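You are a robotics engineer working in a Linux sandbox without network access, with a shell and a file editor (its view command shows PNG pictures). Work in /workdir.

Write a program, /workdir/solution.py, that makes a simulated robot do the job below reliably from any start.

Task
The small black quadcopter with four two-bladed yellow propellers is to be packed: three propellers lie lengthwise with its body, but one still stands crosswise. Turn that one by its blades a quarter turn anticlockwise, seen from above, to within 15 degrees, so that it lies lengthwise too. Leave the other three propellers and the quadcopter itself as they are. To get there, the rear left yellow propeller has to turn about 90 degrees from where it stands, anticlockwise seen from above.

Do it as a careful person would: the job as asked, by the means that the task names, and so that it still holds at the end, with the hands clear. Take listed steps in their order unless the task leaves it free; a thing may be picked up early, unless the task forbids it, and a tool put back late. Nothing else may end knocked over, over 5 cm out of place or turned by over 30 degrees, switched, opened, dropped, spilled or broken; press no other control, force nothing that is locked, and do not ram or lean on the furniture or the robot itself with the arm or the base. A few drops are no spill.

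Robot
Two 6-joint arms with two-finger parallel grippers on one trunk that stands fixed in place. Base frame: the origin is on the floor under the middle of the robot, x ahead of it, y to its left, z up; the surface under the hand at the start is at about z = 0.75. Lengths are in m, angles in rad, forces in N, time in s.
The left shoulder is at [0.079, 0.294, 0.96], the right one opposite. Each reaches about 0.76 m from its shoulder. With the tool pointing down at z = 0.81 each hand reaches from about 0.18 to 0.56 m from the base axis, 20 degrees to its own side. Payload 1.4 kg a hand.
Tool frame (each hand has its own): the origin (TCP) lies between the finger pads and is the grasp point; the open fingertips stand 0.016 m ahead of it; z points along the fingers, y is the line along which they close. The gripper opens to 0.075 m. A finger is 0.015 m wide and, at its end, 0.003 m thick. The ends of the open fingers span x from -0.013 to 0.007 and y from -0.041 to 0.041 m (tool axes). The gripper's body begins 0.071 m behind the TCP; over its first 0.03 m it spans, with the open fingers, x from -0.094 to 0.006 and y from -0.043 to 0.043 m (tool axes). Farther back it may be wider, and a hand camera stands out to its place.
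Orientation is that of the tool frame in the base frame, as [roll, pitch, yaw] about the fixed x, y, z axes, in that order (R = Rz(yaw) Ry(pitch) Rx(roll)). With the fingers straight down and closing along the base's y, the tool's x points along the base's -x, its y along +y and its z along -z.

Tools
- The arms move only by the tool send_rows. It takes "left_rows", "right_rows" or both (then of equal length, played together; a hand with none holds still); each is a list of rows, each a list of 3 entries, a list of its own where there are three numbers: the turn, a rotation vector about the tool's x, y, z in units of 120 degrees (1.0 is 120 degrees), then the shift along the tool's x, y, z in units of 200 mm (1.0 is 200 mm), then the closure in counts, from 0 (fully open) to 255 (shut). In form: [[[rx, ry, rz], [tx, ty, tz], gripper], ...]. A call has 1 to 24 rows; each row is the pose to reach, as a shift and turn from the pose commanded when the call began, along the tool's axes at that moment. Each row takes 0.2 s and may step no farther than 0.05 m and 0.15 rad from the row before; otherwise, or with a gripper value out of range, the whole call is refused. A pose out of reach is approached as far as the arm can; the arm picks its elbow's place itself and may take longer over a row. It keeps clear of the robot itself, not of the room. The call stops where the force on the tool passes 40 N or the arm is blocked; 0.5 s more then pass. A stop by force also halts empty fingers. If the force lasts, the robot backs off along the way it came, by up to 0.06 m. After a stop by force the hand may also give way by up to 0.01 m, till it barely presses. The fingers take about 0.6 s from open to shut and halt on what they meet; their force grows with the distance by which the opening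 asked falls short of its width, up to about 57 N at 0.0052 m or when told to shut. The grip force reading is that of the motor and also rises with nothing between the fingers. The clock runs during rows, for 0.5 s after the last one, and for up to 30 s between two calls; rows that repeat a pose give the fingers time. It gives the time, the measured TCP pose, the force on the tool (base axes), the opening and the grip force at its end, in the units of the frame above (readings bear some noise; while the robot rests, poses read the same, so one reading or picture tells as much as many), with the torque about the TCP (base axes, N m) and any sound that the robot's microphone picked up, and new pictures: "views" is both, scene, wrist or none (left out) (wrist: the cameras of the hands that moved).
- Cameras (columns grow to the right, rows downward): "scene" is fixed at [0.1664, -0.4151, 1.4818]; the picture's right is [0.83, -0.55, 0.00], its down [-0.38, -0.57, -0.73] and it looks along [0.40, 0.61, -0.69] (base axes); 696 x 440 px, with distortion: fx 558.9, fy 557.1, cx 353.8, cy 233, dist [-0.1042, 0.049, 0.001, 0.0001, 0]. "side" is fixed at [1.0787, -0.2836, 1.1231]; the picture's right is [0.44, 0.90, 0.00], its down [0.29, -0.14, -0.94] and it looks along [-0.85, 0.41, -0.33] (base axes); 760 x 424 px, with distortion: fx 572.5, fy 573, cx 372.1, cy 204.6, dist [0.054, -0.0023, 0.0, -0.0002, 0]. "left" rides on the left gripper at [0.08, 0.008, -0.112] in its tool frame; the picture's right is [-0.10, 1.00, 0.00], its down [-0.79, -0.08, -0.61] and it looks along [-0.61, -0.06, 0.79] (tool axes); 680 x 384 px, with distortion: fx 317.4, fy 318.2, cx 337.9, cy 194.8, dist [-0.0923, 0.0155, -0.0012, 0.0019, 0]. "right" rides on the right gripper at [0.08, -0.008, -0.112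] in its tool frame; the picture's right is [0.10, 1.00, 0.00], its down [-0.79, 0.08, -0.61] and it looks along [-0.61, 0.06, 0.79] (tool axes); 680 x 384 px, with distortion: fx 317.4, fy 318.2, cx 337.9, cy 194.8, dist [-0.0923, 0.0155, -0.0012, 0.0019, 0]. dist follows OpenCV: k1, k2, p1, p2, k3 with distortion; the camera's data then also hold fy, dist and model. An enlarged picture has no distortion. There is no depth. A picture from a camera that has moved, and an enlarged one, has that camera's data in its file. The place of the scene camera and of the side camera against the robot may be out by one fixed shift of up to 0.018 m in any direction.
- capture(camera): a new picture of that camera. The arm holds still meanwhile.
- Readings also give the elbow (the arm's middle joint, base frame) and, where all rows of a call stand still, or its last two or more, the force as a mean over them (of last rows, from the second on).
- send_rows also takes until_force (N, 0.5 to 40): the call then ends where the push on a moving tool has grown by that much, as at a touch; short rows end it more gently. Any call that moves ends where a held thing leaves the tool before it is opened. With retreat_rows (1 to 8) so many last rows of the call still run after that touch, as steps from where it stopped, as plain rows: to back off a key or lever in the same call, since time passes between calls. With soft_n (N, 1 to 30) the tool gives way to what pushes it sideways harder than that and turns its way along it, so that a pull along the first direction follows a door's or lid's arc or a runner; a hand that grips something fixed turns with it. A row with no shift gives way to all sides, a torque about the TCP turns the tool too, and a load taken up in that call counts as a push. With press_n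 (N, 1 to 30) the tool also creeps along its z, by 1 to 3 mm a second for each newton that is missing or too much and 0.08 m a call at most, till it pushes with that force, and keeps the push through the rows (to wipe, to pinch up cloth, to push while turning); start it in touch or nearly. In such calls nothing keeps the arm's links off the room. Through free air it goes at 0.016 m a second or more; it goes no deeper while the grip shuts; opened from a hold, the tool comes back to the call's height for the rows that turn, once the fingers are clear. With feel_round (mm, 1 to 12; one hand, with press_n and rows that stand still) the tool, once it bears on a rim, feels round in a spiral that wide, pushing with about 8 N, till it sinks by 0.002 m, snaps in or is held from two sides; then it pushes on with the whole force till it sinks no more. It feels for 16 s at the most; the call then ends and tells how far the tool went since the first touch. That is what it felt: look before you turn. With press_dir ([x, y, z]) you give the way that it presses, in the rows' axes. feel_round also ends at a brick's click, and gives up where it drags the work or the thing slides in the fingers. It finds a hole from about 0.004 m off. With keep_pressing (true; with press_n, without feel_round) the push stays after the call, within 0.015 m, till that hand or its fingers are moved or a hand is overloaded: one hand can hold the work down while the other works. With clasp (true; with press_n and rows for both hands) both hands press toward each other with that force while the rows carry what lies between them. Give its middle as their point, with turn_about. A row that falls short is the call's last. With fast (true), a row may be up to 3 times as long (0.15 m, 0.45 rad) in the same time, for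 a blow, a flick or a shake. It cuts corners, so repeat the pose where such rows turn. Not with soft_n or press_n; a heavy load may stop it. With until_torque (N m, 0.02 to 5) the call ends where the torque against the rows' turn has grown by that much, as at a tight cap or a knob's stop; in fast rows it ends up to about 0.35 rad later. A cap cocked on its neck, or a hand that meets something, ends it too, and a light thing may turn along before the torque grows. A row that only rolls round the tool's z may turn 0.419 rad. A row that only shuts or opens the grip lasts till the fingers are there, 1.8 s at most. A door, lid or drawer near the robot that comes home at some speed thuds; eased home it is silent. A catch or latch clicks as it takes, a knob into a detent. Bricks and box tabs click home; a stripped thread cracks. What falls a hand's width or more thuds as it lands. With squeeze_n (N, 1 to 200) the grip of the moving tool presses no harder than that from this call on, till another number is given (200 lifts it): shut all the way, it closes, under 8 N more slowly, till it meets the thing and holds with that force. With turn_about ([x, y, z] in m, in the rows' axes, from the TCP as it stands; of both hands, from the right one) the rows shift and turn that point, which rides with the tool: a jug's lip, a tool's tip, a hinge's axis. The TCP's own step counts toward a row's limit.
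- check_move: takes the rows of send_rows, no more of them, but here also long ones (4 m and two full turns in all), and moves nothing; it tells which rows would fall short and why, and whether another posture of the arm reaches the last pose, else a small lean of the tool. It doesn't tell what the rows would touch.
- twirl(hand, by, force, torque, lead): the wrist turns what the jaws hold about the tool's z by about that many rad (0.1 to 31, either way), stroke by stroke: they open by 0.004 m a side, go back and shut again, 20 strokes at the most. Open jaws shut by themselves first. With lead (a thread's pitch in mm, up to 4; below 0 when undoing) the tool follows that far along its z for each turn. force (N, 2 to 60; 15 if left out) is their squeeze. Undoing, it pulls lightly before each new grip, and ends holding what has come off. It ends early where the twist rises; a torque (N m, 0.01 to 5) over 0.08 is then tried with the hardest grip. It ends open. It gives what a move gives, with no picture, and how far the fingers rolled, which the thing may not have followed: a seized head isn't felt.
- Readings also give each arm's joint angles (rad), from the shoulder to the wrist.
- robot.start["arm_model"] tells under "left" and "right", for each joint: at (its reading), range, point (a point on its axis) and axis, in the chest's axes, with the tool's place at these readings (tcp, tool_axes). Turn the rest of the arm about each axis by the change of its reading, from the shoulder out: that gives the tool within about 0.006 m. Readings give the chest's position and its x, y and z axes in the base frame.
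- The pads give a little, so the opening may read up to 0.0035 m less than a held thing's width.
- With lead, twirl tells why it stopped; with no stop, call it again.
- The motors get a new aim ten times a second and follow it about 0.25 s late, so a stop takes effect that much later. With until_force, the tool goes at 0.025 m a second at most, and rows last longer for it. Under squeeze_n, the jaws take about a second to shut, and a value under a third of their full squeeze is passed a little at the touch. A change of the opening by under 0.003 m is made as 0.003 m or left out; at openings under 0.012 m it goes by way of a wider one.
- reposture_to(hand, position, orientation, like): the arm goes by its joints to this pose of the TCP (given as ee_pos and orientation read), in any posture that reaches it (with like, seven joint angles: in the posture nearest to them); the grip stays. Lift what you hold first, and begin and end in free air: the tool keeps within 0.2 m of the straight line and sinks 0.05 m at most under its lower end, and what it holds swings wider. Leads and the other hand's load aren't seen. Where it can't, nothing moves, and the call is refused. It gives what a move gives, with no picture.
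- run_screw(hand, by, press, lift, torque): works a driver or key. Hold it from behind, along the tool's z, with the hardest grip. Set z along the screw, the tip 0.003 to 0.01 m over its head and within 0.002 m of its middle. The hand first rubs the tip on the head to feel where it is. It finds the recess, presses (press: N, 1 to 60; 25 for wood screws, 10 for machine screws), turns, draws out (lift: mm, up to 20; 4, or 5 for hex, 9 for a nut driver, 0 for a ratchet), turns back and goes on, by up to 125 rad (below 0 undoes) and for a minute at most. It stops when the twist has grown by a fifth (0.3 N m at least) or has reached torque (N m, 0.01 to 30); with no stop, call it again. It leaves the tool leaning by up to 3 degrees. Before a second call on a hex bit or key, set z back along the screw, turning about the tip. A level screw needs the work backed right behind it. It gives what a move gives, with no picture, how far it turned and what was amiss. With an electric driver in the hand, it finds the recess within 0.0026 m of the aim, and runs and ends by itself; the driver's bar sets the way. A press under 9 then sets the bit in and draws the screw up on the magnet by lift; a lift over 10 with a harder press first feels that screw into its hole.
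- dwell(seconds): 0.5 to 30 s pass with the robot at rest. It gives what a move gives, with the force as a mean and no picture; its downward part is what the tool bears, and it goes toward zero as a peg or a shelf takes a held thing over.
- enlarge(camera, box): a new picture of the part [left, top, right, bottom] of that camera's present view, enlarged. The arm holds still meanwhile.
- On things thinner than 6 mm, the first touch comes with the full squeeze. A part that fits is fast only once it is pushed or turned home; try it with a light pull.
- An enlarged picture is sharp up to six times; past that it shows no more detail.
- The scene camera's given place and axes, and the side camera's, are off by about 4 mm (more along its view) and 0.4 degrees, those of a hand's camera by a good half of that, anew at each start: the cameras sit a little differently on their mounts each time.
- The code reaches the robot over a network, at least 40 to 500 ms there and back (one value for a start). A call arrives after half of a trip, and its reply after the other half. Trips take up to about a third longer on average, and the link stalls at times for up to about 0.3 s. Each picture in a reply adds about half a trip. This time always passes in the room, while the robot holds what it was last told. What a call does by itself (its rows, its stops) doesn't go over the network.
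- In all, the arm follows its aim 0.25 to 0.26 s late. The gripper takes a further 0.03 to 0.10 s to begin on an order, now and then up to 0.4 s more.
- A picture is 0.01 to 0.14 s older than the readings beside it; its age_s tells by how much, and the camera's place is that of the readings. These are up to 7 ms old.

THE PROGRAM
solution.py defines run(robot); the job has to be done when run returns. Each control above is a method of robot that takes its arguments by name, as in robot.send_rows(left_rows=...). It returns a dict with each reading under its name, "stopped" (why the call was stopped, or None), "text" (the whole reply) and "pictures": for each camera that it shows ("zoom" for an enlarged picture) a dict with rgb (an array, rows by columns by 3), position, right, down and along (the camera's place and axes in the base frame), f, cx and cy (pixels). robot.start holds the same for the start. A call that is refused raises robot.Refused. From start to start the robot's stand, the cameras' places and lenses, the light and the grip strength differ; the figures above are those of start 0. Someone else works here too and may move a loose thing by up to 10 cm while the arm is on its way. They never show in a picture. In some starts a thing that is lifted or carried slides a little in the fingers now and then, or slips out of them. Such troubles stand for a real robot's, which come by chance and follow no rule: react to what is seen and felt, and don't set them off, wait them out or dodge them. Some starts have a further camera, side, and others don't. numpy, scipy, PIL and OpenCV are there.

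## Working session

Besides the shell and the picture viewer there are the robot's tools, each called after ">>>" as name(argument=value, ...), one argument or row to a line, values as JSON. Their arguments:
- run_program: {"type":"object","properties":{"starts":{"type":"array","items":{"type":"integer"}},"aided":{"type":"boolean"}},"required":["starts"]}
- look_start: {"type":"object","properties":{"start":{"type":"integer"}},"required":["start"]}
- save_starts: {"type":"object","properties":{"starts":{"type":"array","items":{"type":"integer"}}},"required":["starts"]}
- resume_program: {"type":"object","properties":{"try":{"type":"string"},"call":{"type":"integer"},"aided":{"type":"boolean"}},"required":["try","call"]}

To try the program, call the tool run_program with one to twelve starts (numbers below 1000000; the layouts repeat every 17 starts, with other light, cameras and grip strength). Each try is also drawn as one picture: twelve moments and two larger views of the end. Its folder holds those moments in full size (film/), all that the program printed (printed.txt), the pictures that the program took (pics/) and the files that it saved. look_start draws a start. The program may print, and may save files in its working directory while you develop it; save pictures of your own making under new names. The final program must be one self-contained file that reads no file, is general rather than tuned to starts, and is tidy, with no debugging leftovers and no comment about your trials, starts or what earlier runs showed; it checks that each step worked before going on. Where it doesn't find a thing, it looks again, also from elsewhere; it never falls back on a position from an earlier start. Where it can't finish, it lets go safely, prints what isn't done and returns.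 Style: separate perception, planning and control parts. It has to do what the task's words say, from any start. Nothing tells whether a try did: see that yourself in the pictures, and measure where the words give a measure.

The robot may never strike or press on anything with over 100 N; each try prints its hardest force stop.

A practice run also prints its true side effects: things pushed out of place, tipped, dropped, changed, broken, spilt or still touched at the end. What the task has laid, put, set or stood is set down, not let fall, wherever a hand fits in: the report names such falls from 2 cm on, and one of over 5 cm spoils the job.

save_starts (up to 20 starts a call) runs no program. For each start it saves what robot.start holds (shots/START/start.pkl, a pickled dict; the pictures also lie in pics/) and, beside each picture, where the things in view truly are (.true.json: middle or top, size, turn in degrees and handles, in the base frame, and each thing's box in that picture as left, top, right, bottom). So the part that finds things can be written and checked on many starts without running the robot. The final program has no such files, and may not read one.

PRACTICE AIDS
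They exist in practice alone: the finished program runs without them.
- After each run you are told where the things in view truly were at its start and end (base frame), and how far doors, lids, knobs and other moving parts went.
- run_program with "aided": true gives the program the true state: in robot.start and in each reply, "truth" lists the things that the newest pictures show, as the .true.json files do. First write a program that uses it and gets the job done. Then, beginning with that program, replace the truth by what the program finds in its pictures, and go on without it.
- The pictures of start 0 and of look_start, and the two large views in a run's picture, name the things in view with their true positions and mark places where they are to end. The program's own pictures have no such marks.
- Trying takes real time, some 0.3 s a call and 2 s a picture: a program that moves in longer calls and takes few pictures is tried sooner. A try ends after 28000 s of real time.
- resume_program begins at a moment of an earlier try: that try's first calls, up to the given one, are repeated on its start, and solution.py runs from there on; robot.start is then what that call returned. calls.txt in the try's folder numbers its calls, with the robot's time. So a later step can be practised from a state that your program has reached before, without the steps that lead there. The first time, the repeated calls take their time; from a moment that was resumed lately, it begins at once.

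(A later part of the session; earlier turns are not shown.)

>>> run_program(
  starts=[52012,52013,52014,52015,52016,52017,52018,52019,52020,52023,52026,52029],
)

```text
start 52012: the program ran to its end; ended at 132 s after 45 calls; force stops 0; side effects: none; picture: runs/018_start52012/film.png
truly, at the start (base frame, m): rear left yellow propeller middle [0.694, 0.043, 0.767], turned to 0.0 degrees (shut 0.0, open 360.0); sponge middle [0.29, -0.262, 0.766]; cleaning dish middle [0.184, -0.368, 0.763], turned 135.0 degrees; rear right yellow propeller middle [0.587, -0.048, 0.767], turned to 31.0 degrees (shut 0.0, open 360.0)
truly, at the end (base frame, m): rear left yellow propeller middle [0.693, 0.043, 0.767], turned to 92.5 degrees (shut 0.0, open 360.0); sponge middle [0.29, -0.262, 0.766]; cleaning dish middle [0.184, -0.368, 0.763], turned 135.0 degrees; front right bare motor middle [0.55, -0.386, 0.771], turned to -0.0 degrees (shut 0.0, open 360.0); front left bare motor middle [0.475, -0.534, 0.771], turned to 0.0 degrees (shut 0.0, open 360.0); bare quadcopter middle [0.585, -0.497, 0.78], turned 153.0 degrees; pliers middle [0.101, -0.496, 0.758], turned -145.0 degrees; toothbrush middle [0.035, -0.431, 0.758], turned -130.0 degrees; rear right yellow propeller middle [0.587, -0.049, 0.767], turned to 31.0 degrees (shut 0.0, open 360.0); front right yellow propeller middle [0.664, -0.122, 0.767], turned to 357.0 degrees (shut 0.0, open 360.0); rear right bare motor middle [0.684, -0.454, 0.771], turned to -0.0 degrees (shut 0.0, open 360.0); second head strap link middle [0.717, -0.319, 0.762], turned to -0.0 degrees (shut -60.0, open 60.0)
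truly, parts that move: rear left yellow propeller turns from 0 (shut) to 360 (open) degrees: 0 at the start, 0 to 92.5 on the way, 92.5 at the end; rear right yellow propeller turns from 0 (shut) to 360 (open) degrees: 31 at the start, 31 to 31 on the way, 31 at the end; front right bare motor turns from 0 (shut) to 360 (open) degrees: -0 at the start, -0 to -0 on the way, -0 at the end; front left bare motor turns from 0 (shut) to 360 (open) degrees: 0 at the start, 0 to 0 on the way, 0 at the end; front right yellow propeller turns from 0 (shut) to 360 (open) degrees: 357 at the start, 357 to 357 on the way, 357 at the end; rear right bare motor turns from 0 (shut) to 360 (open) degrees: -0 at the start, -0 to -0 on the way, -0 at the end; second head strap link turns from -60 (shut) to 60 (open) degrees: -0 at the start, -0 to -0 on the way, -0 at the end; front left yellow propeller turns from 0 (shut) to 360 (open) degrees: 335 at the start, 335 to 335 on the way, 335 at the end
The rear left propeller lies lengthwise; it has turned by 93 degrees.

start 52013: the program ran to its end; ended at 102 s after 44 calls; force stops 0; side effects: none; picture: runs/018_start52013/film.png
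truly, at the start (base frame, m): rear left yellow propeller middle [0.623, 0.043, 0.767], turned to 0.0 degrees (shut 0.0, open 360.0); sponge middle [0.219, -0.262, 0.766]; rear right yellow propeller middle [0.516, -0.048, 0.767], turned to 31.0 degrees (shut 0.0, open 360.0); front right yellow propeller middle [0.593, -0.122, 0.767], turned to 357.0 degrees (shut 0.0, open 360.0); small quadcopter middle [0.597, -0.03, 0.78], turned 135.0 degrees; front right bare motor middle [0.479, -0.386, 0.771], turned to -0.0 degrees (shut 0.0, open 360.0); cleaning dish middle [0.113, -0.368, 0.763], turned 135.0 degrees; front left yellow propeller middle [0.7, -0.034, 0.767], turned to 335.0 degrees (shut 0.0, open 360.0); third head strap link middle [0.658, -0.289, 0.762], turned to -0.0 degrees (shut -60.0, open 60.0); second head strap link middle [0.646, -0.319, 0.762], turned to -0.0 degrees (shut -60.0, open 60.0)
truly, at the end (base frame, m): rear left yellow propeller middle [0.622, 0.043, 0.767], turned to 91.4 degrees (shut 0.0, open 360.0); front right bare motor middle [0.479, -0.386, 0.771], turned to -0.0 degrees (shut 0.0, open 360.0); sponge middle [0.219, -0.262, 0.766]; bare quadcopter middle [0.515, -0.497, 0.78], turned 153.0 degrees; front left bare motor middle [0.404, -0.534, 0.771], turned to 0.0 degrees (shut 0.0, open 360.0); second head strap link middle [0.646, -0.319, 0.762], turned to -0.0 degrees (shut -60.0, open 60.0); rear right bare motor middle [0.613, -0.454, 0.771], turned to -0.0 degrees (shut 0.0, open 360.0); first head strap link middle [0.654, -0.348, 0.762], turned to -0.0 degrees (shut -60.0, open 60.0); front right yellow propeller middle [0.593, -0.122, 0.767], turned to 357.0 degrees (shut 0.0, open 360.0); third head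 strap link middle [0.658, -0.289, 0.762], turned to -0.0 degrees (shut -60.0, open 60.0); rear right yellow propeller middle [0.516, -0.048, 0.767], turned to 31.0 degrees (shut 0.0, open 360.0); cleaning dish middle [0.113, -0.368, 0.763], turned 135.0 degrees; spiral cable wrap middle [0.677, -0.325, 0.756], turned 67.0 degrees; fourth head strap link middle [0.691, -0.286, 0.762], turned to -0.0 degrees (shut -60.0, open 60.0); rear left bare motor middle [0.537, -0.602, 0.771], turned to 0.0 degrees (shut 0.0, open 360.0); fifth head strap link middle [0.721, -0.306, 0.762], turned to -0.0 degrees (shut -60.0, open 60.0)
truly, parts that move: rear left yellow propeller turns from 0 (shut) to 360 (open) degrees: 0 at the start, 0 to 91.4 on the way, 91.4 at the end; rear right yellow propeller turns from 0 (shut) to 360 (open) degrees: 31 at the start, 31 to 31 on the way, 31 at the end; front right yellow propeller turns from 0 (shut) to 360 (open) degrees: 357 at the start, 357 to 357 on the way, 357 at the end; front right bare motor turns from 0 (shut) to 360 (open) degrees: -0 at the start, -0 to -0 on the way, -0 at the end; front left yellow propeller turns from 0 (shut) to 360 (open) degrees: 335 at the start, 335 to 335 on the way, 335 at the end; third head strap link turns from -60 (shut) to 60 (open) degrees: -0 at the start, -0 to -0 on the way, -0 at the end; second head strap link turns from -60 (shut) to 60 (open) degrees: -0 at the start, -0 to -0 on the way, -0 at the end; front left bare motor turns from 0 (shut) to 360 (open) degrees: 0 at the start, 0 to 0 on the way, 0 at the end
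The rear left propeller lies lengthwise; it has turned by 92 degrees.

start 52014: the program ran to its end; ended at 102 s after 44 calls; force stops 0; side effects: none; picture: runs/018_start52014/film.png
truly, at the start (base frame, m): rear left yellow propeller middle [0.659, 0.007, 0.767], turned to 0.0 degrees (shut 0.0, open 360.0); sponge middle [0.255, -0.297, 0.766]; rear right yellow propeller middle [0.552, -0.084, 0.767], turned to 31.0 degrees (shut 0.0, open 360.0); cleaning dish middle [0.148, -0.403, 0.763], turned 135.0 degrees; front right yellow propeller middle [0.629, -0.157, 0.767], turned to 357.0 degrees (shut 0.0, open 360.0); small quadcopter middle [0.632, -0.065, 0.78], turned 135.0 degrees; front right bare motor middle [0.515, -0.421, 0.771], turned to -0.0 degrees (shut 0.0, open 360.0)
truly, at the end (base frame, m): rear left yellow propeller middle [0.658, 0.008, 0.767], turned to 87.8 degrees (shut 0.0, open 360.0); sponge middle [0.255, -0.297, 0.766]; front right bare motor middle [0.515, -0.421, 0.771], turned to -0.0 degrees (shut 0.0, open 360.0); cleaning dish middle [0.148, -0.403, 0.763], turned 135.0 degrees; front left bare motor middle [0.439, -0.57, 0.771], turned to 0.0 degrees (shut 0.0, open 360.0); rear right yellow propeller middle [0.552, -0.084, 0.767], turned to 31.0 degrees (shut 0.0, open 360.0); bare quadcopter middle [0.55, -0.533, 0.78], turned 153.0 degrees; front right yellow propeller middle [0.629, -0.157, 0.767], turned to 357.0 degrees (shut 0.0, open 360.0); second head strap link middle [0.682, -0.354, 0.762], turned to -0.0 degrees (shut -60.0, open 60.0); third head strap link middle [0.693, -0.325, 0.762], turned to -0.0 degrees (shut -60.0, open 60.0); rear right bare motor middle [0.648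, -0.489, 0.771], turned to -0.0 degrees (shut 0.0, open 360.0); first head strap link middle [0.689, -0.384, 0.762], turned to -0.0 degrees (shut -60.0, open 60.0); pliers middle [0.066, -0.532, 0.758], turned -145.0 degrees; small quadcopter middle [0.632, -0.065, 0.78], turned 135.0 degrees; spiral cable wrap middle [0.712, -0.361, 0.756], turned 67.0 degrees; fourth head strap link middle [0.727, -0.321, 0.762], turned to -0.0 degrees (shut -60.0, open 60.0)
truly, parts that move: rear left yellow propeller turns from 0 (shut) to 360 (open) degrees: 0 at the start, 0 to 87.8 on the way, 87.8 at the end; rear right yellow propeller turns from 0 (shut) to 360 (open) degrees: 31 at the start, 31 to 31 on the way, 31 at the end; front right yellow propeller turns from 0 (shut) to 360 (open) degrees: 357 at the start, 357 to 357 on the way, 357 at the end; front right bare motor turns from 0 (shut) to 360 (open) degrees: -0 at the start, -0 to -0 on the way, -0 at the end; front left bare motor turns from 0 (shut) to 360 (open) degrees: 0 at the start, 0 to 0 on the way, 0 at the end; second head strap link turns from -60 (shut) to 60 (open) degrees: -0 at the start, -0 to -0 on the way, -0 at the end; third head strap link turns from -60 (shut) to 60 (open) degrees: -0 at the start, -0 to -0 on the way, -0 at the end; rear right bare motor turns from 0 (shut) to 360 (open) degrees: -0 at the start, -0 to -0 on the way, -0 at the end
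The rear left propeller lies lengthwise; it has turned by 88 degrees.

start 52015: the program ran to its end; ended at 89 s after 42 calls; force stops 0; side effects: none; picture: runs/018_start52015/film.png
truly, at the start (base frame, m): rear left yellow propeller middle [0.659, 0.007, 0.767], turned to 0.0 degrees (shut 0.0, open 360.0); sponge middle [0.255, -0.297, 0.766]; rear right yellow propeller middle [0.552, -0.084, 0.767], turned to 31.0 degrees (shut 0.0, open 360.0); cleaning dish middle [0.148, -0.403, 0.763], turned 135.0 degrees; front right yellow propeller middle [0.629, -0.157, 0.767], turned to 357.0 degrees (shut 0.0, open 360.0); small quadcopter middle [0.632, -0.065, 0.78], turned 135.0 degrees
truly, at the end (base frame, m): rear left yellow propeller middle [0.658, 0.008, 0.767], turned to 91.2 degrees (shut 0.0, open 360.0); sponge middle [0.255, -0.297, 0.766]; front right bare motor middle [0.515, -0.421, 0.771], turned to -0.0 degrees (shut 0.0, open 360.0); cleaning dish middle [0.148, -0.403, 0.763], turned 135.0 degrees; front left bare motor middle [0.439, -0.57, 0.771], turned to 0.0 degrees (shut 0.0, open 360.0); rear right yellow propeller middle [0.552, -0.084, 0.767], turned to 31.0 degrees (shut 0.0, open 360.0); bare quadcopter middle [0.55, -0.533, 0.78], turned 153.0 degrees; front right yellow propeller middle [0.629, -0.157, 0.767], turned to 357.0 degrees (shut 0.0, open 360.0); second head strap link middle [0.682, -0.354, 0.762], turned to -0.0 degrees (shut -60.0, open 60.0); third head strap link middle [0.693, -0.325, 0.762], turned to -0.0 degrees (shut -60.0, open 60.0); first head strap link middle [0.689, -0.384, 0.762], turned to -0.0 degrees (shut -60.0, open 60.0); pliers middle [0.066, -0.532, 0.758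], turned -145.0 degrees; small quadcopter middle [0.632, -0.065, 0.78], turned 135.0 degrees; spiral cable wrap middle [0.712, -0.361, 0.756], turned 67.0 degrees; fourth head strap link middle [0.727, -0.321, 0.762], turned to -0.0 degrees (shut -60.0, open 60.0); toothbrush middle [0.0, -0.467, 0.758], turned -130.0 degrees
truly, parts that move: rear left yellow propeller turns from 0 (shut) to 360 (open) degrees: 0 at the start, 0 to 91.2 on the way, 91.2 at the end; rear right yellow propeller turns from 0 (shut) to 360 (open) degrees: 31 at the start, 31 to 31 on the way, 31 at the end; front right yellow propeller turns from 0 (shut) to 360 (open) degrees: 357 at the start, 357 to 357 on the way, 357 at the end; front right bare motor turns from 0 (shut) to 360 (open) degrees: -0 at the start, -0 to -0 on the way, -0 at the end; front left bare motor turns from 0 (shut) to 360 (open) degrees: 0 at the start, 0 to 0 on the way, 0 at the end; second head strap link turns from -60 (shut) to 60 (open) degrees: -0 at the start, -0 to -0 on the way, -0 at the end; third head strap link turns from -60 (shut) to 60 (open) degrees: -0 at the start, -0 to -0 on the way, -0 at the end; rear right bare motor turns from 0 (shut) to 360 (open) degrees: -0 at the start, -0 to -0 on the way, -0 at the end
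The rear left propeller lies lengthwise; it has turned by 92 degrees.

start 52016: the program ran to its end; ended at 86 s after 40 calls; force stops 0; side effects: none; picture: runs/018_start52016/film.png
truly, at the start (base frame, m): rear left yellow propeller middle [0.659, 0.007, 0.767], turned to 0.0 degrees (shut 0.0, open 360.0); sponge middle [0.255, -0.297, 0.766]; rear right yellow propeller middle [0.552, -0.084, 0.767], turned to 31.0 degrees (shut 0.0, open 360.0); cleaning dish middle [0.148, -0.403, 0.763], turned 135.0 degrees; front right yellow propeller middle [0.629, -0.157, 0.767], turned to 357.0 degrees (shut 0.0, open 360.0); front right bare motor middle [0.515, -0.421, 0.771], turned to -0.0 degrees (shut 0.0, open 360.0); small quadcopter middle [0.632, -0.065, 0.78], turned 135.0 degrees
truly, at the end (base frame, m): rear left yellow propeller middle [0.658, 0.008, 0.767], turned to 89.7 degrees (shut 0.0, open 360.0); sponge middle [0.255, -0.297, 0.766]; front right bare motor middle [0.515, -0.421, 0.771], turned to -0.0 degrees (shut 0.0, open 360.0); cleaning dish middle [0.148, -0.403, 0.763], turned 135.0 degrees; front left bare motor middle [0.439, -0.57, 0.771], turned to 0.0 degrees (shut 0.0, open 360.0); rear right yellow propeller middle [0.552, -0.084, 0.767], turned to 31.0 degrees (shut 0.0, open 360.0); bare quadcopter middle [0.55, -0.533, 0.78], turned 153.0 degrees; front right yellow propeller middle [0.629, -0.157, 0.767], turned to 357.0 degrees (shut 0.0, open 360.0); second head strap link middle [0.682, -0.354, 0.762], turned to -0.0 degrees (shut -60.0, open 60.0); pliers middle [0.066, -0.532, 0.758], turned -145.0 degrees; third head strap link middle [0.693, -0.325, 0.762], turned to -0.0 degrees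 (shut -60.0, open 60.0); rear right bare motor middle [0.648, -0.489, 0.771], turned to -0.0 degrees (shut 0.0, open 360.0); first head strap link middle [0.689, -0.384, 0.762], turned to -0.0 degrees (shut -60.0, open 60.0); toothbrush middle [0.0, -0.467, 0.758], turned -130.0 degrees; small quadcopter middle [0.632, -0.065, 0.78], turned 135.0 degrees
truly, parts that move: rear left yellow propeller turns from 0 (shut) to 360 (open) degrees: 0 at the start, 0 to 89.7 on the way, 89.7 at the end; rear right yellow propeller turns from 0 (shut) to 360 (open) degrees: 31 at the start, 31 to 31 on the way, 31 at the end; front right yellow propeller turns from 0 (shut) to 360 (open) degrees: 357 at the start, 357 to 357 on the way, 357 at the end; front right bare motor turns from 0 (shut) to 360 (open) degrees: -0 at the start, -0 to -0 on the way, -0 at the end; front left bare motor turns from 0 (shut) to 360 (open) degrees: 0 at the start, 0 to 0 on the way, 0 at the end; second head strap link turns from -60 (shut) to 60 (open) degrees: -0 at the start, -0 to -0 on the way, -0 at the end; third head strap link turns from -60 (shut) to 60 (open) degrees: -0 at the start, -0 to -0 on the way, -0 at the end; rear right bare motor turns from 0 (shut) to 360 (open) degrees: -0 at the start, -0 to -0 on the way, -0 at the end
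The rear left propeller lies lengthwise; it has turned by 90 degrees.

start 52017: the program ran to its end; ended at 100 s after 44 calls; force stops 0; side effects: none; picture: runs/018_start52017/film.png
truly, at the start (base frame, m): rear left yellow propeller middle [0.659, 0.007, 0.767], turned to 0.0 degrees (shut 0.0, open 360.0); sponge middle [0.255, -0.297, 0.766]; rear right yellow propeller middle [0.552, -0.084, 0.767], turned to 31.0 degrees (shut 0.0, open 360.0); front right yellow propeller middle [0.629, -0.157, 0.767], turned to 357.0 degrees (shut 0.0, open 360.0); cleaning dish middle [0.148, -0.403, 0.763], turned 135.0 degrees; small quadcopter middle [0.632, -0.065, 0.78], turned 135.0 degrees; front right bare motor middle [0.515, -0.421, 0.771], turned to -0.0 degrees (shut 0.0, open 360.0)
truly, at the end (base frame, m): rear left yellow propeller middle [0.658, 0.008, 0.767], turned to 90.2 degrees (shut 0.0, open 360.0); sponge middle [0.255, -0.297, 0.766]; front right bare motor middle [0.515, -0.421, 0.771], turned to -0.0 degrees (shut 0.0, open 360.0); cleaning dish middle [0.148, -0.403, 0.763], turned 135.0 degrees; front left bare motor middle [0.439, -0.57, 0.771], turned to 0.0 degrees (shut 0.0, open 360.0); rear right yellow propeller middle [0.552, -0.084, 0.767], turned to 31.0 degrees (shut 0.0, open 360.0); bare quadcopter middle [0.55, -0.533, 0.78], turned 153.0 degrees; front right yellow propeller middle [0.629, -0.157, 0.767], turned to 357.0 degrees (shut 0.0, open 360.0); second head strap link middle [0.682, -0.354, 0.762], turned to -0.0 degrees (shut -60.0, open 60.0); third head strap link middle [0.693, -0.325, 0.762], turned to -0.0 degrees (shut -60.0, open 60.0); rear right bare motor middle [0.648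, -0.489, 0.771], turned to -0.0 degrees (shut 0.0, open 360.0); first head strap link middle [0.689, -0.384, 0.762], turned to -0.0 degrees (shut -60.0, open 60.0); small quadcopter middle [0.632, -0.065, 0.78], turned 135.0 degrees; spiral cable wrap middle [0.712, -0.361, 0.756], turned 67.0 degrees; pliers middle [0.066, -0.532, 0.758], turned -145.0 degrees; fourth head strap link middle [0.727, -0.321, 0.762], turned to -0.0 degrees (shut -60.0, open 60.0)
truly, parts that move: rear left yellow propeller turns from 0 (shut) to 360 (open) degrees: 0 at the start, 0 to 90.2 on the way, 90.2 at the end; rear right yellow propeller turns from 0 (shut) to 360 (open) degrees: 31 at the start, 31 to 31 on the way, 31 at the end; front right yellow propeller turns from 0 (shut) to 360 (open) degrees: 357 at the start, 357 to 357 on the way, 357 at the end; front right bare motor turns from 0 (shut) to 360 (open) degrees: -0 at the start, -0 to -0 on the way, -0 at the end; front left bare motor turns from 0 (shut) to 360 (open) degrees: 0 at the start, 0 to 0 on the way, 0 at the end; second head strap link turns from -60 (shut) to 60 (open) degrees: -0 at the start, -0 to -0 on the way, -0 at the end; third head strap link turns from -60 (shut) to 60 (open) degrees: -0 at the start, -0 to -0 on the way, -0 at the end; rear right bare motor turns from 0 (shut) to 360 (open) degrees: -0 at the start, -0 to -0 on the way, -0 at the end
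The rear left propeller lies lengthwise; it has turned by 91 degrees.

start 52018: the program ran to its end; ended at 97 s after 43 calls; force stops 0; side effects: none; picture: runs/018_start52018/film.png
truly, at the start (base frame, m): rear left yellow propeller middle [0.659, 0.007, 0.767], turned to 0.0 degrees (shut 0.0, open 360.0); sponge middle [0.255, -0.297, 0.766]; rear right yellow propeller middle [0.552, -0.084, 0.767], turned to 31.0 degrees (shut 0.0, open 360.0); front right yellow propeller middle [0.629, -0.157, 0.767], turned to 357.0 degrees (shut 0.0, open 360.0); cleaning dish middle [0.148, -0.403, 0.763], turned 135.0 degrees; small quadcopter middle [0.632, -0.065, 0.78], turned 135.0 degrees; front right bare motor middle [0.515, -0.421, 0.771], turned to -0.0 degrees (shut 0.0, open 360.0)
truly, at the end (base frame, m): rear left yellow propeller middle [0.658, 0.008, 0.767], turned to 88.8 degrees (shut 0.0, open 360.0); sponge middle [0.255, -0.297, 0.766]; front right bare motor middle [0.515, -0.421, 0.771], turned to -0.0 degrees (shut 0.0, open 360.0); cleaning dish middle [0.148, -0.403, 0.763], turned 135.0 degrees; front left bare motor middle [0.439, -0.57, 0.771], turned to 0.0 degrees (shut 0.0, open 360.0); rear right yellow propeller middle [0.552, -0.084, 0.767], turned to 31.0 degrees (shut 0.0, open 360.0); bare quadcopter middle [0.55, -0.533, 0.78], turned 153.0 degrees; front right yellow propeller middle [0.629, -0.157, 0.767], turned to 357.0 degrees (shut 0.0, open 360.0); second head strap link middle [0.682, -0.354, 0.762], turned to -0.0 degrees (shut -60.0, open 60.0); third head strap link middle [0.693, -0.325, 0.762], turned to -0.0 degrees (shut -60.0, open 60.0); first head strap link middle [0.689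, -0.384, 0.762], turned to -0.0 degrees (shut -60.0, open 60.0); small quadcopter middle [0.632, -0.065, 0.78], turned 135.0 degrees; spiral cable wrap middle [0.712, -0.361, 0.756], turned 67.0 degrees; fourth head strap link middle [0.727, -0.321, 0.762], turned to -0.0 degrees (shut -60.0, open 60.0); pliers middle [0.066, -0.532, 0.758], turned -145.0 degrees
truly, parts that move: rear left yellow propeller turns from 0 (shut) to 360 (open) degrees: 0 at the start, 0 to 88.8 on the way, 88.8 at the end; rear right yellow propeller turns from 0 (shut) to 360 (open) degrees: 31 at the start, 31 to 31 on the way, 31 at the end; front right yellow propeller turns from 0 (shut) to 360 (open) degrees: 357 at the start, 357 to 357 on the way, 357 at the end; front right bare motor turns from 0 (shut) to 360 (open) degrees: -0 at the start, -0 to -0 on the way, -0 at the end; front left bare motor turns from 0 (shut) to 360 (open) degrees: 0 at the start, 0 to 0 on the way, 0 at the end; second head strap link turns from -60 (shut) to 60 (open) degrees: -0 at the start, -0 to -0 on the way, -0 at the end; third head strap link turns from -60 (shut) to 60 (open) degrees: -0 at the start, -0 to -0 on the way, -0 at the end; rear right bare motor turns from 0 (shut) to 360 (open) degrees: -0 at the start, -0 to -0 on the way, -0 at the end
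The rear left propeller lies lengthwise; it has turned by 89 degrees.

start 52019: the program ran to its end; ended at 107 s after 44 calls; force stops 0; side effects: none; picture: runs/018_start52019/film.png
truly, at the start (base frame, m): rear left yellow propeller middle [0.659, 0.007, 0.767], turned to 0.0 degrees (shut 0.0, open 360.0); sponge middle [0.255, -0.297, 0.766]; rear right yellow propeller middle [0.552, -0.084, 0.767], turned to 31.0 degrees (shut 0.0, open 360.0); cleaning dish middle [0.148, -0.403, 0.763], turned 135.0 degrees; small quadcopter middle [0.632, -0.065, 0.78], turned 135.0 degrees
truly, at the end (base frame, m): rear left yellow propeller middle [0.658, 0.008, 0.767], turned to 90.8 degrees (shut 0.0, open 360.0); sponge middle [0.255, -0.297, 0.766]; front right bare motor middle [0.515, -0.421, 0.771], turned to -0.0 degrees (shut 0.0, open 360.0); cleaning dish middle [0.148, -0.403, 0.763], turned 135.0 degrees; front left bare motor middle [0.439, -0.57, 0.771], turned to 0.0 degrees (shut 0.0, open 360.0); rear right yellow propeller middle [0.552, -0.084, 0.767], turned to 31.0 degrees (shut 0.0, open 360.0); bare quadcopter middle [0.55, -0.533, 0.78], turned 153.0 degrees; front right yellow propeller middle [0.629, -0.157, 0.767], turned to 357.0 degrees (shut 0.0, open 360.0); pliers middle [0.066, -0.532, 0.758], turned -145.0 degrees; second head strap link middle [0.682, -0.354, 0.762], turned to -0.0 degrees (shut -60.0, open 60.0); rear right bare motor middle [0.648, -0.489, 0.771], turned to -0.0 degrees (shut 0.0, open 360.0); third head strap link middle [0.693, -0.325, 0.762], turned to -0.0 degrees (shut -60.0, open 60.0); first head strap link middle [0.689, -0.384, 0.762], turned to -0.0 degrees (shut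 -60.0, open 60.0)
truly, parts that move: rear left yellow propeller turns from 0 (shut) to 360 (open) degrees: 0 at the start, -0.2 to 90.8 on the way, 90.8 at the end; rear right yellow propeller turns from 0 (shut) to 360 (open) degrees: 31 at the start, 31 to 31 on the way, 31 at the end; front right bare motor turns from 0 (shut) to 360 (open) degrees: -0 at the start, -0 to -0 on the way, -0 at the end; front left bare motor turns from 0 (shut) to 360 (open) degrees: 0 at the start, 0 to 0 on the way, 0 at the end; front right yellow propeller turns from 0 (shut) to 360 (open) degrees: 357 at the start, 357 to 357 on the way, 357 at the end; second head strap link turns from -60 (shut) to 60 (open) degrees: -0 at the start, -0 to -0 on the way, -0 at the end; rear right bare motor turns from 0 (shut) to 360 (open) degrees: -0 at the start, -0 to -0 on the way, -0 at the end; third head strap link turns from -60 (shut) to 60 (open) degrees: -0 at the start, -0 to -0 on the way, -0 at the end
The rear left propeller lies lengthwise; it has turned by 91 degrees.

start 52020: the program ran to its end; ended at 103 s after 43 calls; force stops 0; side effects: none; picture: runs/018_start52020/film.png
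truly, at the start (base frame, m): rear left yellow propeller middle [0.694, 0.043, 0.767], turned to 0.0 degrees (shut 0.0, open 360.0); sponge middle [0.29, -0.262, 0.766]; cleaning dish middle [0.184, -0.368, 0.763], turned 135.0 degrees; rear right yellow propeller middle [0.587, -0.048, 0.767], turned to 31.0 degrees (shut 0.0, open 360.0); front right bare motor middle [0.55, -0.386, 0.771], turned to -0.0 degrees (shut 0.0, open 360.0); front right yellow propeller middle [0.664, -0.122, 0.767], turned to 357.0 degrees (shut 0.0, open 360.0); small quadcopter middle [0.668, -0.03, 0.78], turned 135.0 degrees
truly, at the end (base frame, m): rear left yellow propeller middle [0.693, 0.043, 0.767], turned to 89.8 degrees (shut 0.0, open 360.0); sponge middle [0.29, -0.262, 0.766]; front right bare motor middle [0.55, -0.386, 0.771], turned to -0.0 degrees (shut 0.0, open 360.0); cleaning dish middle [0.184, -0.368, 0.763], turned 135.0 degrees; front left bare motor middle [0.475, -0.534, 0.771], turned to 0.0 degrees (shut 0.0, open 360.0); bare quadcopter middle [0.585, -0.497, 0.78], turned 153.0 degrees; pliers middle [0.101, -0.496, 0.758], turned -145.0 degrees; rear right yellow propeller middle [0.587, -0.048, 0.767], turned to 31.0 degrees (shut 0.0, open 360.0); front right yellow propeller middle [0.664, -0.122, 0.767], turned to 357.0 degrees (shut 0.0, open 360.0); second head strap link middle [0.717, -0.319, 0.762], turned to -0.0 degrees (shut -60.0, open 60.0); first head strap link middle [0.725, -0.348, 0.762], turned to -0.0 degrees (shut -60.0, open 60.0); third head strap link middle [0.729, -0.289, 0.762], turned to -0.0 degrees (shut -60.0, open 60.0); rear left bare motor middle [0.608, -0.602, 0.771], turned to 0.0 degrees (shut 0.0, open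 360.0); spiral cable wrap middle [0.747, -0.325, 0.756], turned 67.0 degrees; fourth head strap link middle [0.762, -0.286, 0.762], turned to -0.0 degrees (shut -60.0, open 60.0)
truly, parts that move: rear left yellow propeller turns from 0 (shut) to 360 (open) degrees: 0 at the start, -0.3 to 89.8 on the way, 89.8 at the end; rear right yellow propeller turns from 0 (shut) to 360 (open) degrees: 31 at the start, 31 to 31 on the way, 31 at the end; front right bare motor turns from 0 (shut) to 360 (open) degrees: -0 at the start, -0 to -0 on the way, -0 at the end; front right yellow propeller turns from 0 (shut) to 360 (open) degrees: 357 at the start, 357 to 357 on the way, 357 at the end; front left bare motor turns from 0 (shut) to 360 (open) degrees: 0 at the start, 0 to 0 on the way, 0 at the end; rear right bare motor turns from 0 (shut) to 360 (open) degrees: -0 at the start, -0 to -0 on the way, -0 at the end; second head strap link turns from -60 (shut) to 60 (open) degrees: -0 at the start, -0 to -0 on the way, -0 at the end; first head strap link turns from -60 (shut) to 60 (open) degrees: -0 at the start, -0 to -0 on the way, -0 at the end
The rear left propeller lies lengthwise; it has turned by 90 degrees.

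start 52023: the program ran to its end; ended at 121 s after 43 calls; force stops 0; side effects: none; picture: runs/018_start52023/film.png
truly, at the start (base frame, m): rear left yellow propeller middle [0.694, 0.043, 0.767], turned to 0.0 degrees (shut 0.0, open 360.0); sponge middle [0.29, -0.262, 0.766]; cleaning dish middle [0.184, -0.368, 0.763], turned 135.0 degrees; rear right yellow propeller middle [0.587, -0.048, 0.767], turned to 31.0 degrees (shut 0.0, open 360.0); front right bare motor middle [0.55, -0.386, 0.771], turned to -0.0 degrees (shut 0.0, open 360.0); front right yellow propeller middle [0.664, -0.122, 0.767], turned to 357.0 degrees (shut 0.0, open 360.0); small quadcopter middle [0.668, -0.03, 0.78], turned 135.0 degrees; toothbrush middle [0.035, -0.431, 0.758], turned -130.0 degrees
truly, at the end (base frame, m): rear left yellow propeller middle [0.693, 0.043, 0.767], turned to 87.7 degrees (shut 0.0, open 360.0); sponge middle [0.29, -0.262, 0.766]; cleaning dish middle [0.184, -0.368, 0.763], turned 135.0 degrees; front right bare motor middle [0.55, -0.386, 0.771], turned to -0.0 degrees (shut 0.0, open 360.0); front left bare motor middle [0.475, -0.534, 0.771], turned to 0.0 degrees (shut 0.0, open 360.0); bare quadcopter middle [0.585, -0.497, 0.78], turned 153.0 degrees; pliers middle [0.101, -0.496, 0.758], turned -145.0 degrees; rear right yellow propeller middle [0.587, -0.048, 0.767], turned to 31.0 degrees (shut 0.0, open 360.0); toothbrush middle [0.035, -0.431, 0.758], turned -130.0 degrees; front right yellow propeller middle [0.664, -0.122, 0.767], turned to 357.0 degrees (shut 0.0, open 360.0); rear right bare motor middle [0.684, -0.454, 0.771], turned to -0.0 degrees (shut 0.0, open 360.0); second head strap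 link middle [0.717, -0.319, 0.762], turned to -0.0 degrees (shut -60.0, open 60.0); first head strap link middle [0.725, -0.348, 0.762], turned to -0.0 degrees (shut -60.0, open 60.0); third head strap link middle [0.729, -0.289, 0.762], turned to -0.0 degrees (shut -60.0, open 60.0); rear left bare motor middle [0.608, -0.602, 0.771], turned to 0.0 degrees (shut 0.0, open 360.0); spiral cable wrap middle [0.747, -0.325, 0.756], turned 67.0 degrees
truly, parts that move: rear left yellow propeller turns from 0 (shut) to 360 (open) degrees: 0 at the start, 0 to 87.7 on the way, 87.7 at the end; rear right yellow propeller turns from 0 (shut) to 360 (open) degrees: 31 at the start, 31 to 31 on the way, 31 at the end; front right bare motor turns from 0 (shut) to 360 (open) degrees: -0 at the start, -0 to -0 on the way, -0 at the end; front right yellow propeller turns from 0 (shut) to 360 (open) degrees: 357 at the start, 357 to 357 on the way, 357 at the end; front left bare motor turns from 0 (shut) to 360 (open) degrees: 0 at the start, 0 to 0 on the way, 0 at the end; rear right bare motor turns from 0 (shut) to 360 (open) degrees: -0 at the start, -0 to -0 on the way, -0 at the end; second head strap link turns from -60 (shut) to 60 (open) degrees: -0 at the start, -0 to -0 on the way, -0 at the end; first head strap link turns from -60 (shut) to 60 (open) degrees: -0 at the start, -0 to -0 on the way, -0 at the end
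The rear left propeller lies lengthwise; it has turned by 88 degrees.

start 52026: the program ran to its end; ended at 109 s after 44 calls; force stops 0; side effects: none; picture: runs/018_start52026/film.png
truly, at the start (base frame, m): rear left yellow propeller middle [0.694, 0.043, 0.767], turned to 0.0 degrees (shut 0.0, open 360.0); sponge middle [0.29, -0.262, 0.766]; cleaning dish middle [0.184, -0.368, 0.763], turned 135.0 degrees; rear right yellow propeller middle [0.587, -0.048, 0.767], turned to 31.0 degrees (shut 0.0, open 360.0); front right bare motor middle [0.55, -0.386, 0.771], turned to -0.0 degrees (shut 0.0, open 360.0); front right yellow propeller middle [0.664, -0.122, 0.767], turned to 357.0 degrees (shut 0.0, open 360.0); small quadcopter middle [0.668, -0.03, 0.78], turned 135.0 degrees
truly, at the end (base frame, m): rear left yellow propeller middle [0.693, 0.043, 0.767], turned to 95.1 degrees (shut 0.0, open 360.0); sponge middle [0.29, -0.262, 0.766]; front right bare motor middle [0.55, -0.386, 0.771], turned to -0.0 degrees (shut 0.0, open 360.0); cleaning dish middle [0.184, -0.368, 0.763], turned 135.0 degrees; front left bare motor middle [0.475, -0.534, 0.771], turned to 0.0 degrees (shut 0.0, open 360.0); bare quadcopter middle [0.585, -0.497, 0.78], turned 153.0 degrees; pliers middle [0.101, -0.496, 0.758], turned -145.0 degrees; rear right yellow propeller middle [0.587, -0.048, 0.767], turned to 31.0 degrees (shut 0.0, open 360.0); toothbrush middle [0.035, -0.431, 0.758], turned -130.0 degrees; front right yellow propeller middle [0.664, -0.122, 0.767], turned to 357.0 degrees (shut 0.0, open 360.0); rear right bare motor middle [0.684, -0.454, 0.771], turned to -0.0 degrees (shut 0.0, open 360.0); second head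 strap link middle [0.717, -0.319, 0.762], turned to -0.0 degrees (shut -60.0, open 60.0); first head strap link middle [0.725, -0.348, 0.762], turned to -0.0 degrees (shut -60.0, open 60.0); third head strap link middle [0.729, -0.289, 0.762], turned to -0.0 degrees (shut -60.0, open 60.0); rear left bare motor middle [0.608, -0.602, 0.771], turned to 0.0 degrees (shut 0.0, open 360.0); spiral cable wrap middle [0.747, -0.325, 0.756], turned 67.0 degrees
truly, parts that move: rear left yellow propeller turns from 0 (shut) to 360 (open) degrees: 0 at the start, 0 to 95.1 on the way, 95.1 at the end; rear right yellow propeller turns from 0 (shut) to 360 (open) degrees: 31 at the start, 31 to 31 on the way, 31 at the end; front right bare motor turns from 0 (shut) to 360 (open) degrees: -0 at the start, -0 to -0 on the way, -0 at the end; front right yellow propeller turns from 0 (shut) to 360 (open) degrees: 357 at the start, 357 to 357 on the way, 357 at the end; front left bare motor turns from 0 (shut) to 360 (open) degrees: 0 at the start, 0 to 0 on the way, 0 at the end; rear right bare motor turns from 0 (shut) to 360 (open) degrees: -0 at the start, -0 to -0 on the way, -0 at the end; second head strap link turns from -60 (shut) to 60 (open) degrees: -0 at the start, -0 to -0 on the way, -0 at the end; first head strap link turns from -60 (shut) to 60 (open) degrees: -0 at the start, -0 to -0 on the way, -0 at the end
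The rear left propeller lies lengthwise; it has turned by 95 degrees.

start 52029: the program ran to its end; ended at 111 s after 43 calls; force stops 0; side effects: none; picture: runs/018_start52029/film.png
truly, at the start (base frame, m): rear left yellow propeller middle [0.694, 0.043, 0.767], turned to 0.0 degrees (shut 0.0, open 360.0); sponge middle [0.29, -0.262, 0.766]; cleaning dish middle [0.184, -0.368, 0.763], turned 135.0 degrees; rear right yellow propeller middle [0.587, -0.048, 0.767], turned to 31.0 degrees (shut 0.0, open 360.0); front right bare motor middle [0.55, -0.386, 0.771], turned to -0.0 degrees (shut 0.0, open 360.0); front right yellow propeller middle [0.664, -0.122, 0.767], turned to 357.0 degrees (shut 0.0, open 360.0); small quadcopter middle [0.668, -0.03, 0.78], turned 135.0 degrees; pliers middle [0.101, -0.496, 0.758], turned -145.0 degrees
truly, at the end (base frame, m): rear left yellow propeller middle [0.693, 0.043, 0.767], turned to 90.3 degrees (shut 0.0, open 360.0); sponge middle [0.29, -0.262, 0.766]; cleaning dish middle [0.184, -0.368, 0.763], turned 135.0 degrees; front right bare motor middle [0.55, -0.386, 0.771], turned to -0.0 degrees (shut 0.0, open 360.0); front left bare motor middle [0.475, -0.534, 0.771], turned to 0.0 degrees (shut 0.0, open 360.0); bare quadcopter middle [0.585, -0.497, 0.78], turned 153.0 degrees; pliers middle [0.101, -0.496, 0.758], turned -145.0 degrees; rear right yellow propeller middle [0.587, -0.048, 0.767], turned to 31.0 degrees (shut 0.0, open 360.0); front right yellow propeller middle [0.664, -0.122, 0.767], turned to 357.0 degrees (shut 0.0, open 360.0); rear right bare motor middle [0.684, -0.454, 0.771], turned to -0.0 degrees (shut 0.0, open 360.0); second head strap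 link middle [0.717, -0.319, 0.762], turned to -0.0 degrees (shut -60.0, open 60.0); first head strap link middle [0.725, -0.348, 0.762], turned to -0.0 degrees (shut -60.0, open 60.0); third head strap link middle [0.729, -0.289, 0.762], turned to -0.0 degrees (shut -60.0, open 60.0); rear left bare motor middle [0.608, -0.602, 0.771], turned to 0.0 degrees (shut 0.0, open 360.0)
truly, parts that move: rear left yellow propeller turns from 0 (shut) to 360 (open) degrees: 0 at the start, 0 to 90.3 on the way, 90.3 at the end; rear right yellow propeller turns from 0 (shut) to 360 (open) degrees: 31 at the start, 31 to 31 on the way, 31 at the end; front right bare motor turns from 0 (shut) to 360 (open) degrees: -0 at the start, -0 to -0 on the way, -0 at the end; front right yellow propeller turns from 0 (shut) to 360 (open) degrees: 357 at the start, 357 to 357 on the way, 357 at the end; front left bare motor turns from 0 (shut) to 360 (open) degrees: 0 at the start, 0 to 0 on the way, 0 at the end; rear right bare motor turns from 0 (shut) to 360 (open) degrees: -0 at the start, -0 to -0 on the way, -0 at the end; second head strap link turns from -60 (shut) to 60 (open) degrees: -0 at the start, -0 to -0 on the way, -0 at the end; first head strap link turns from -60 (shut) to 60 (open) degrees: -0 at the start, -0 to -0 on the way, -0 at the end
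The rear left propeller lies lengthwise; it has turned by 91 degrees.
```

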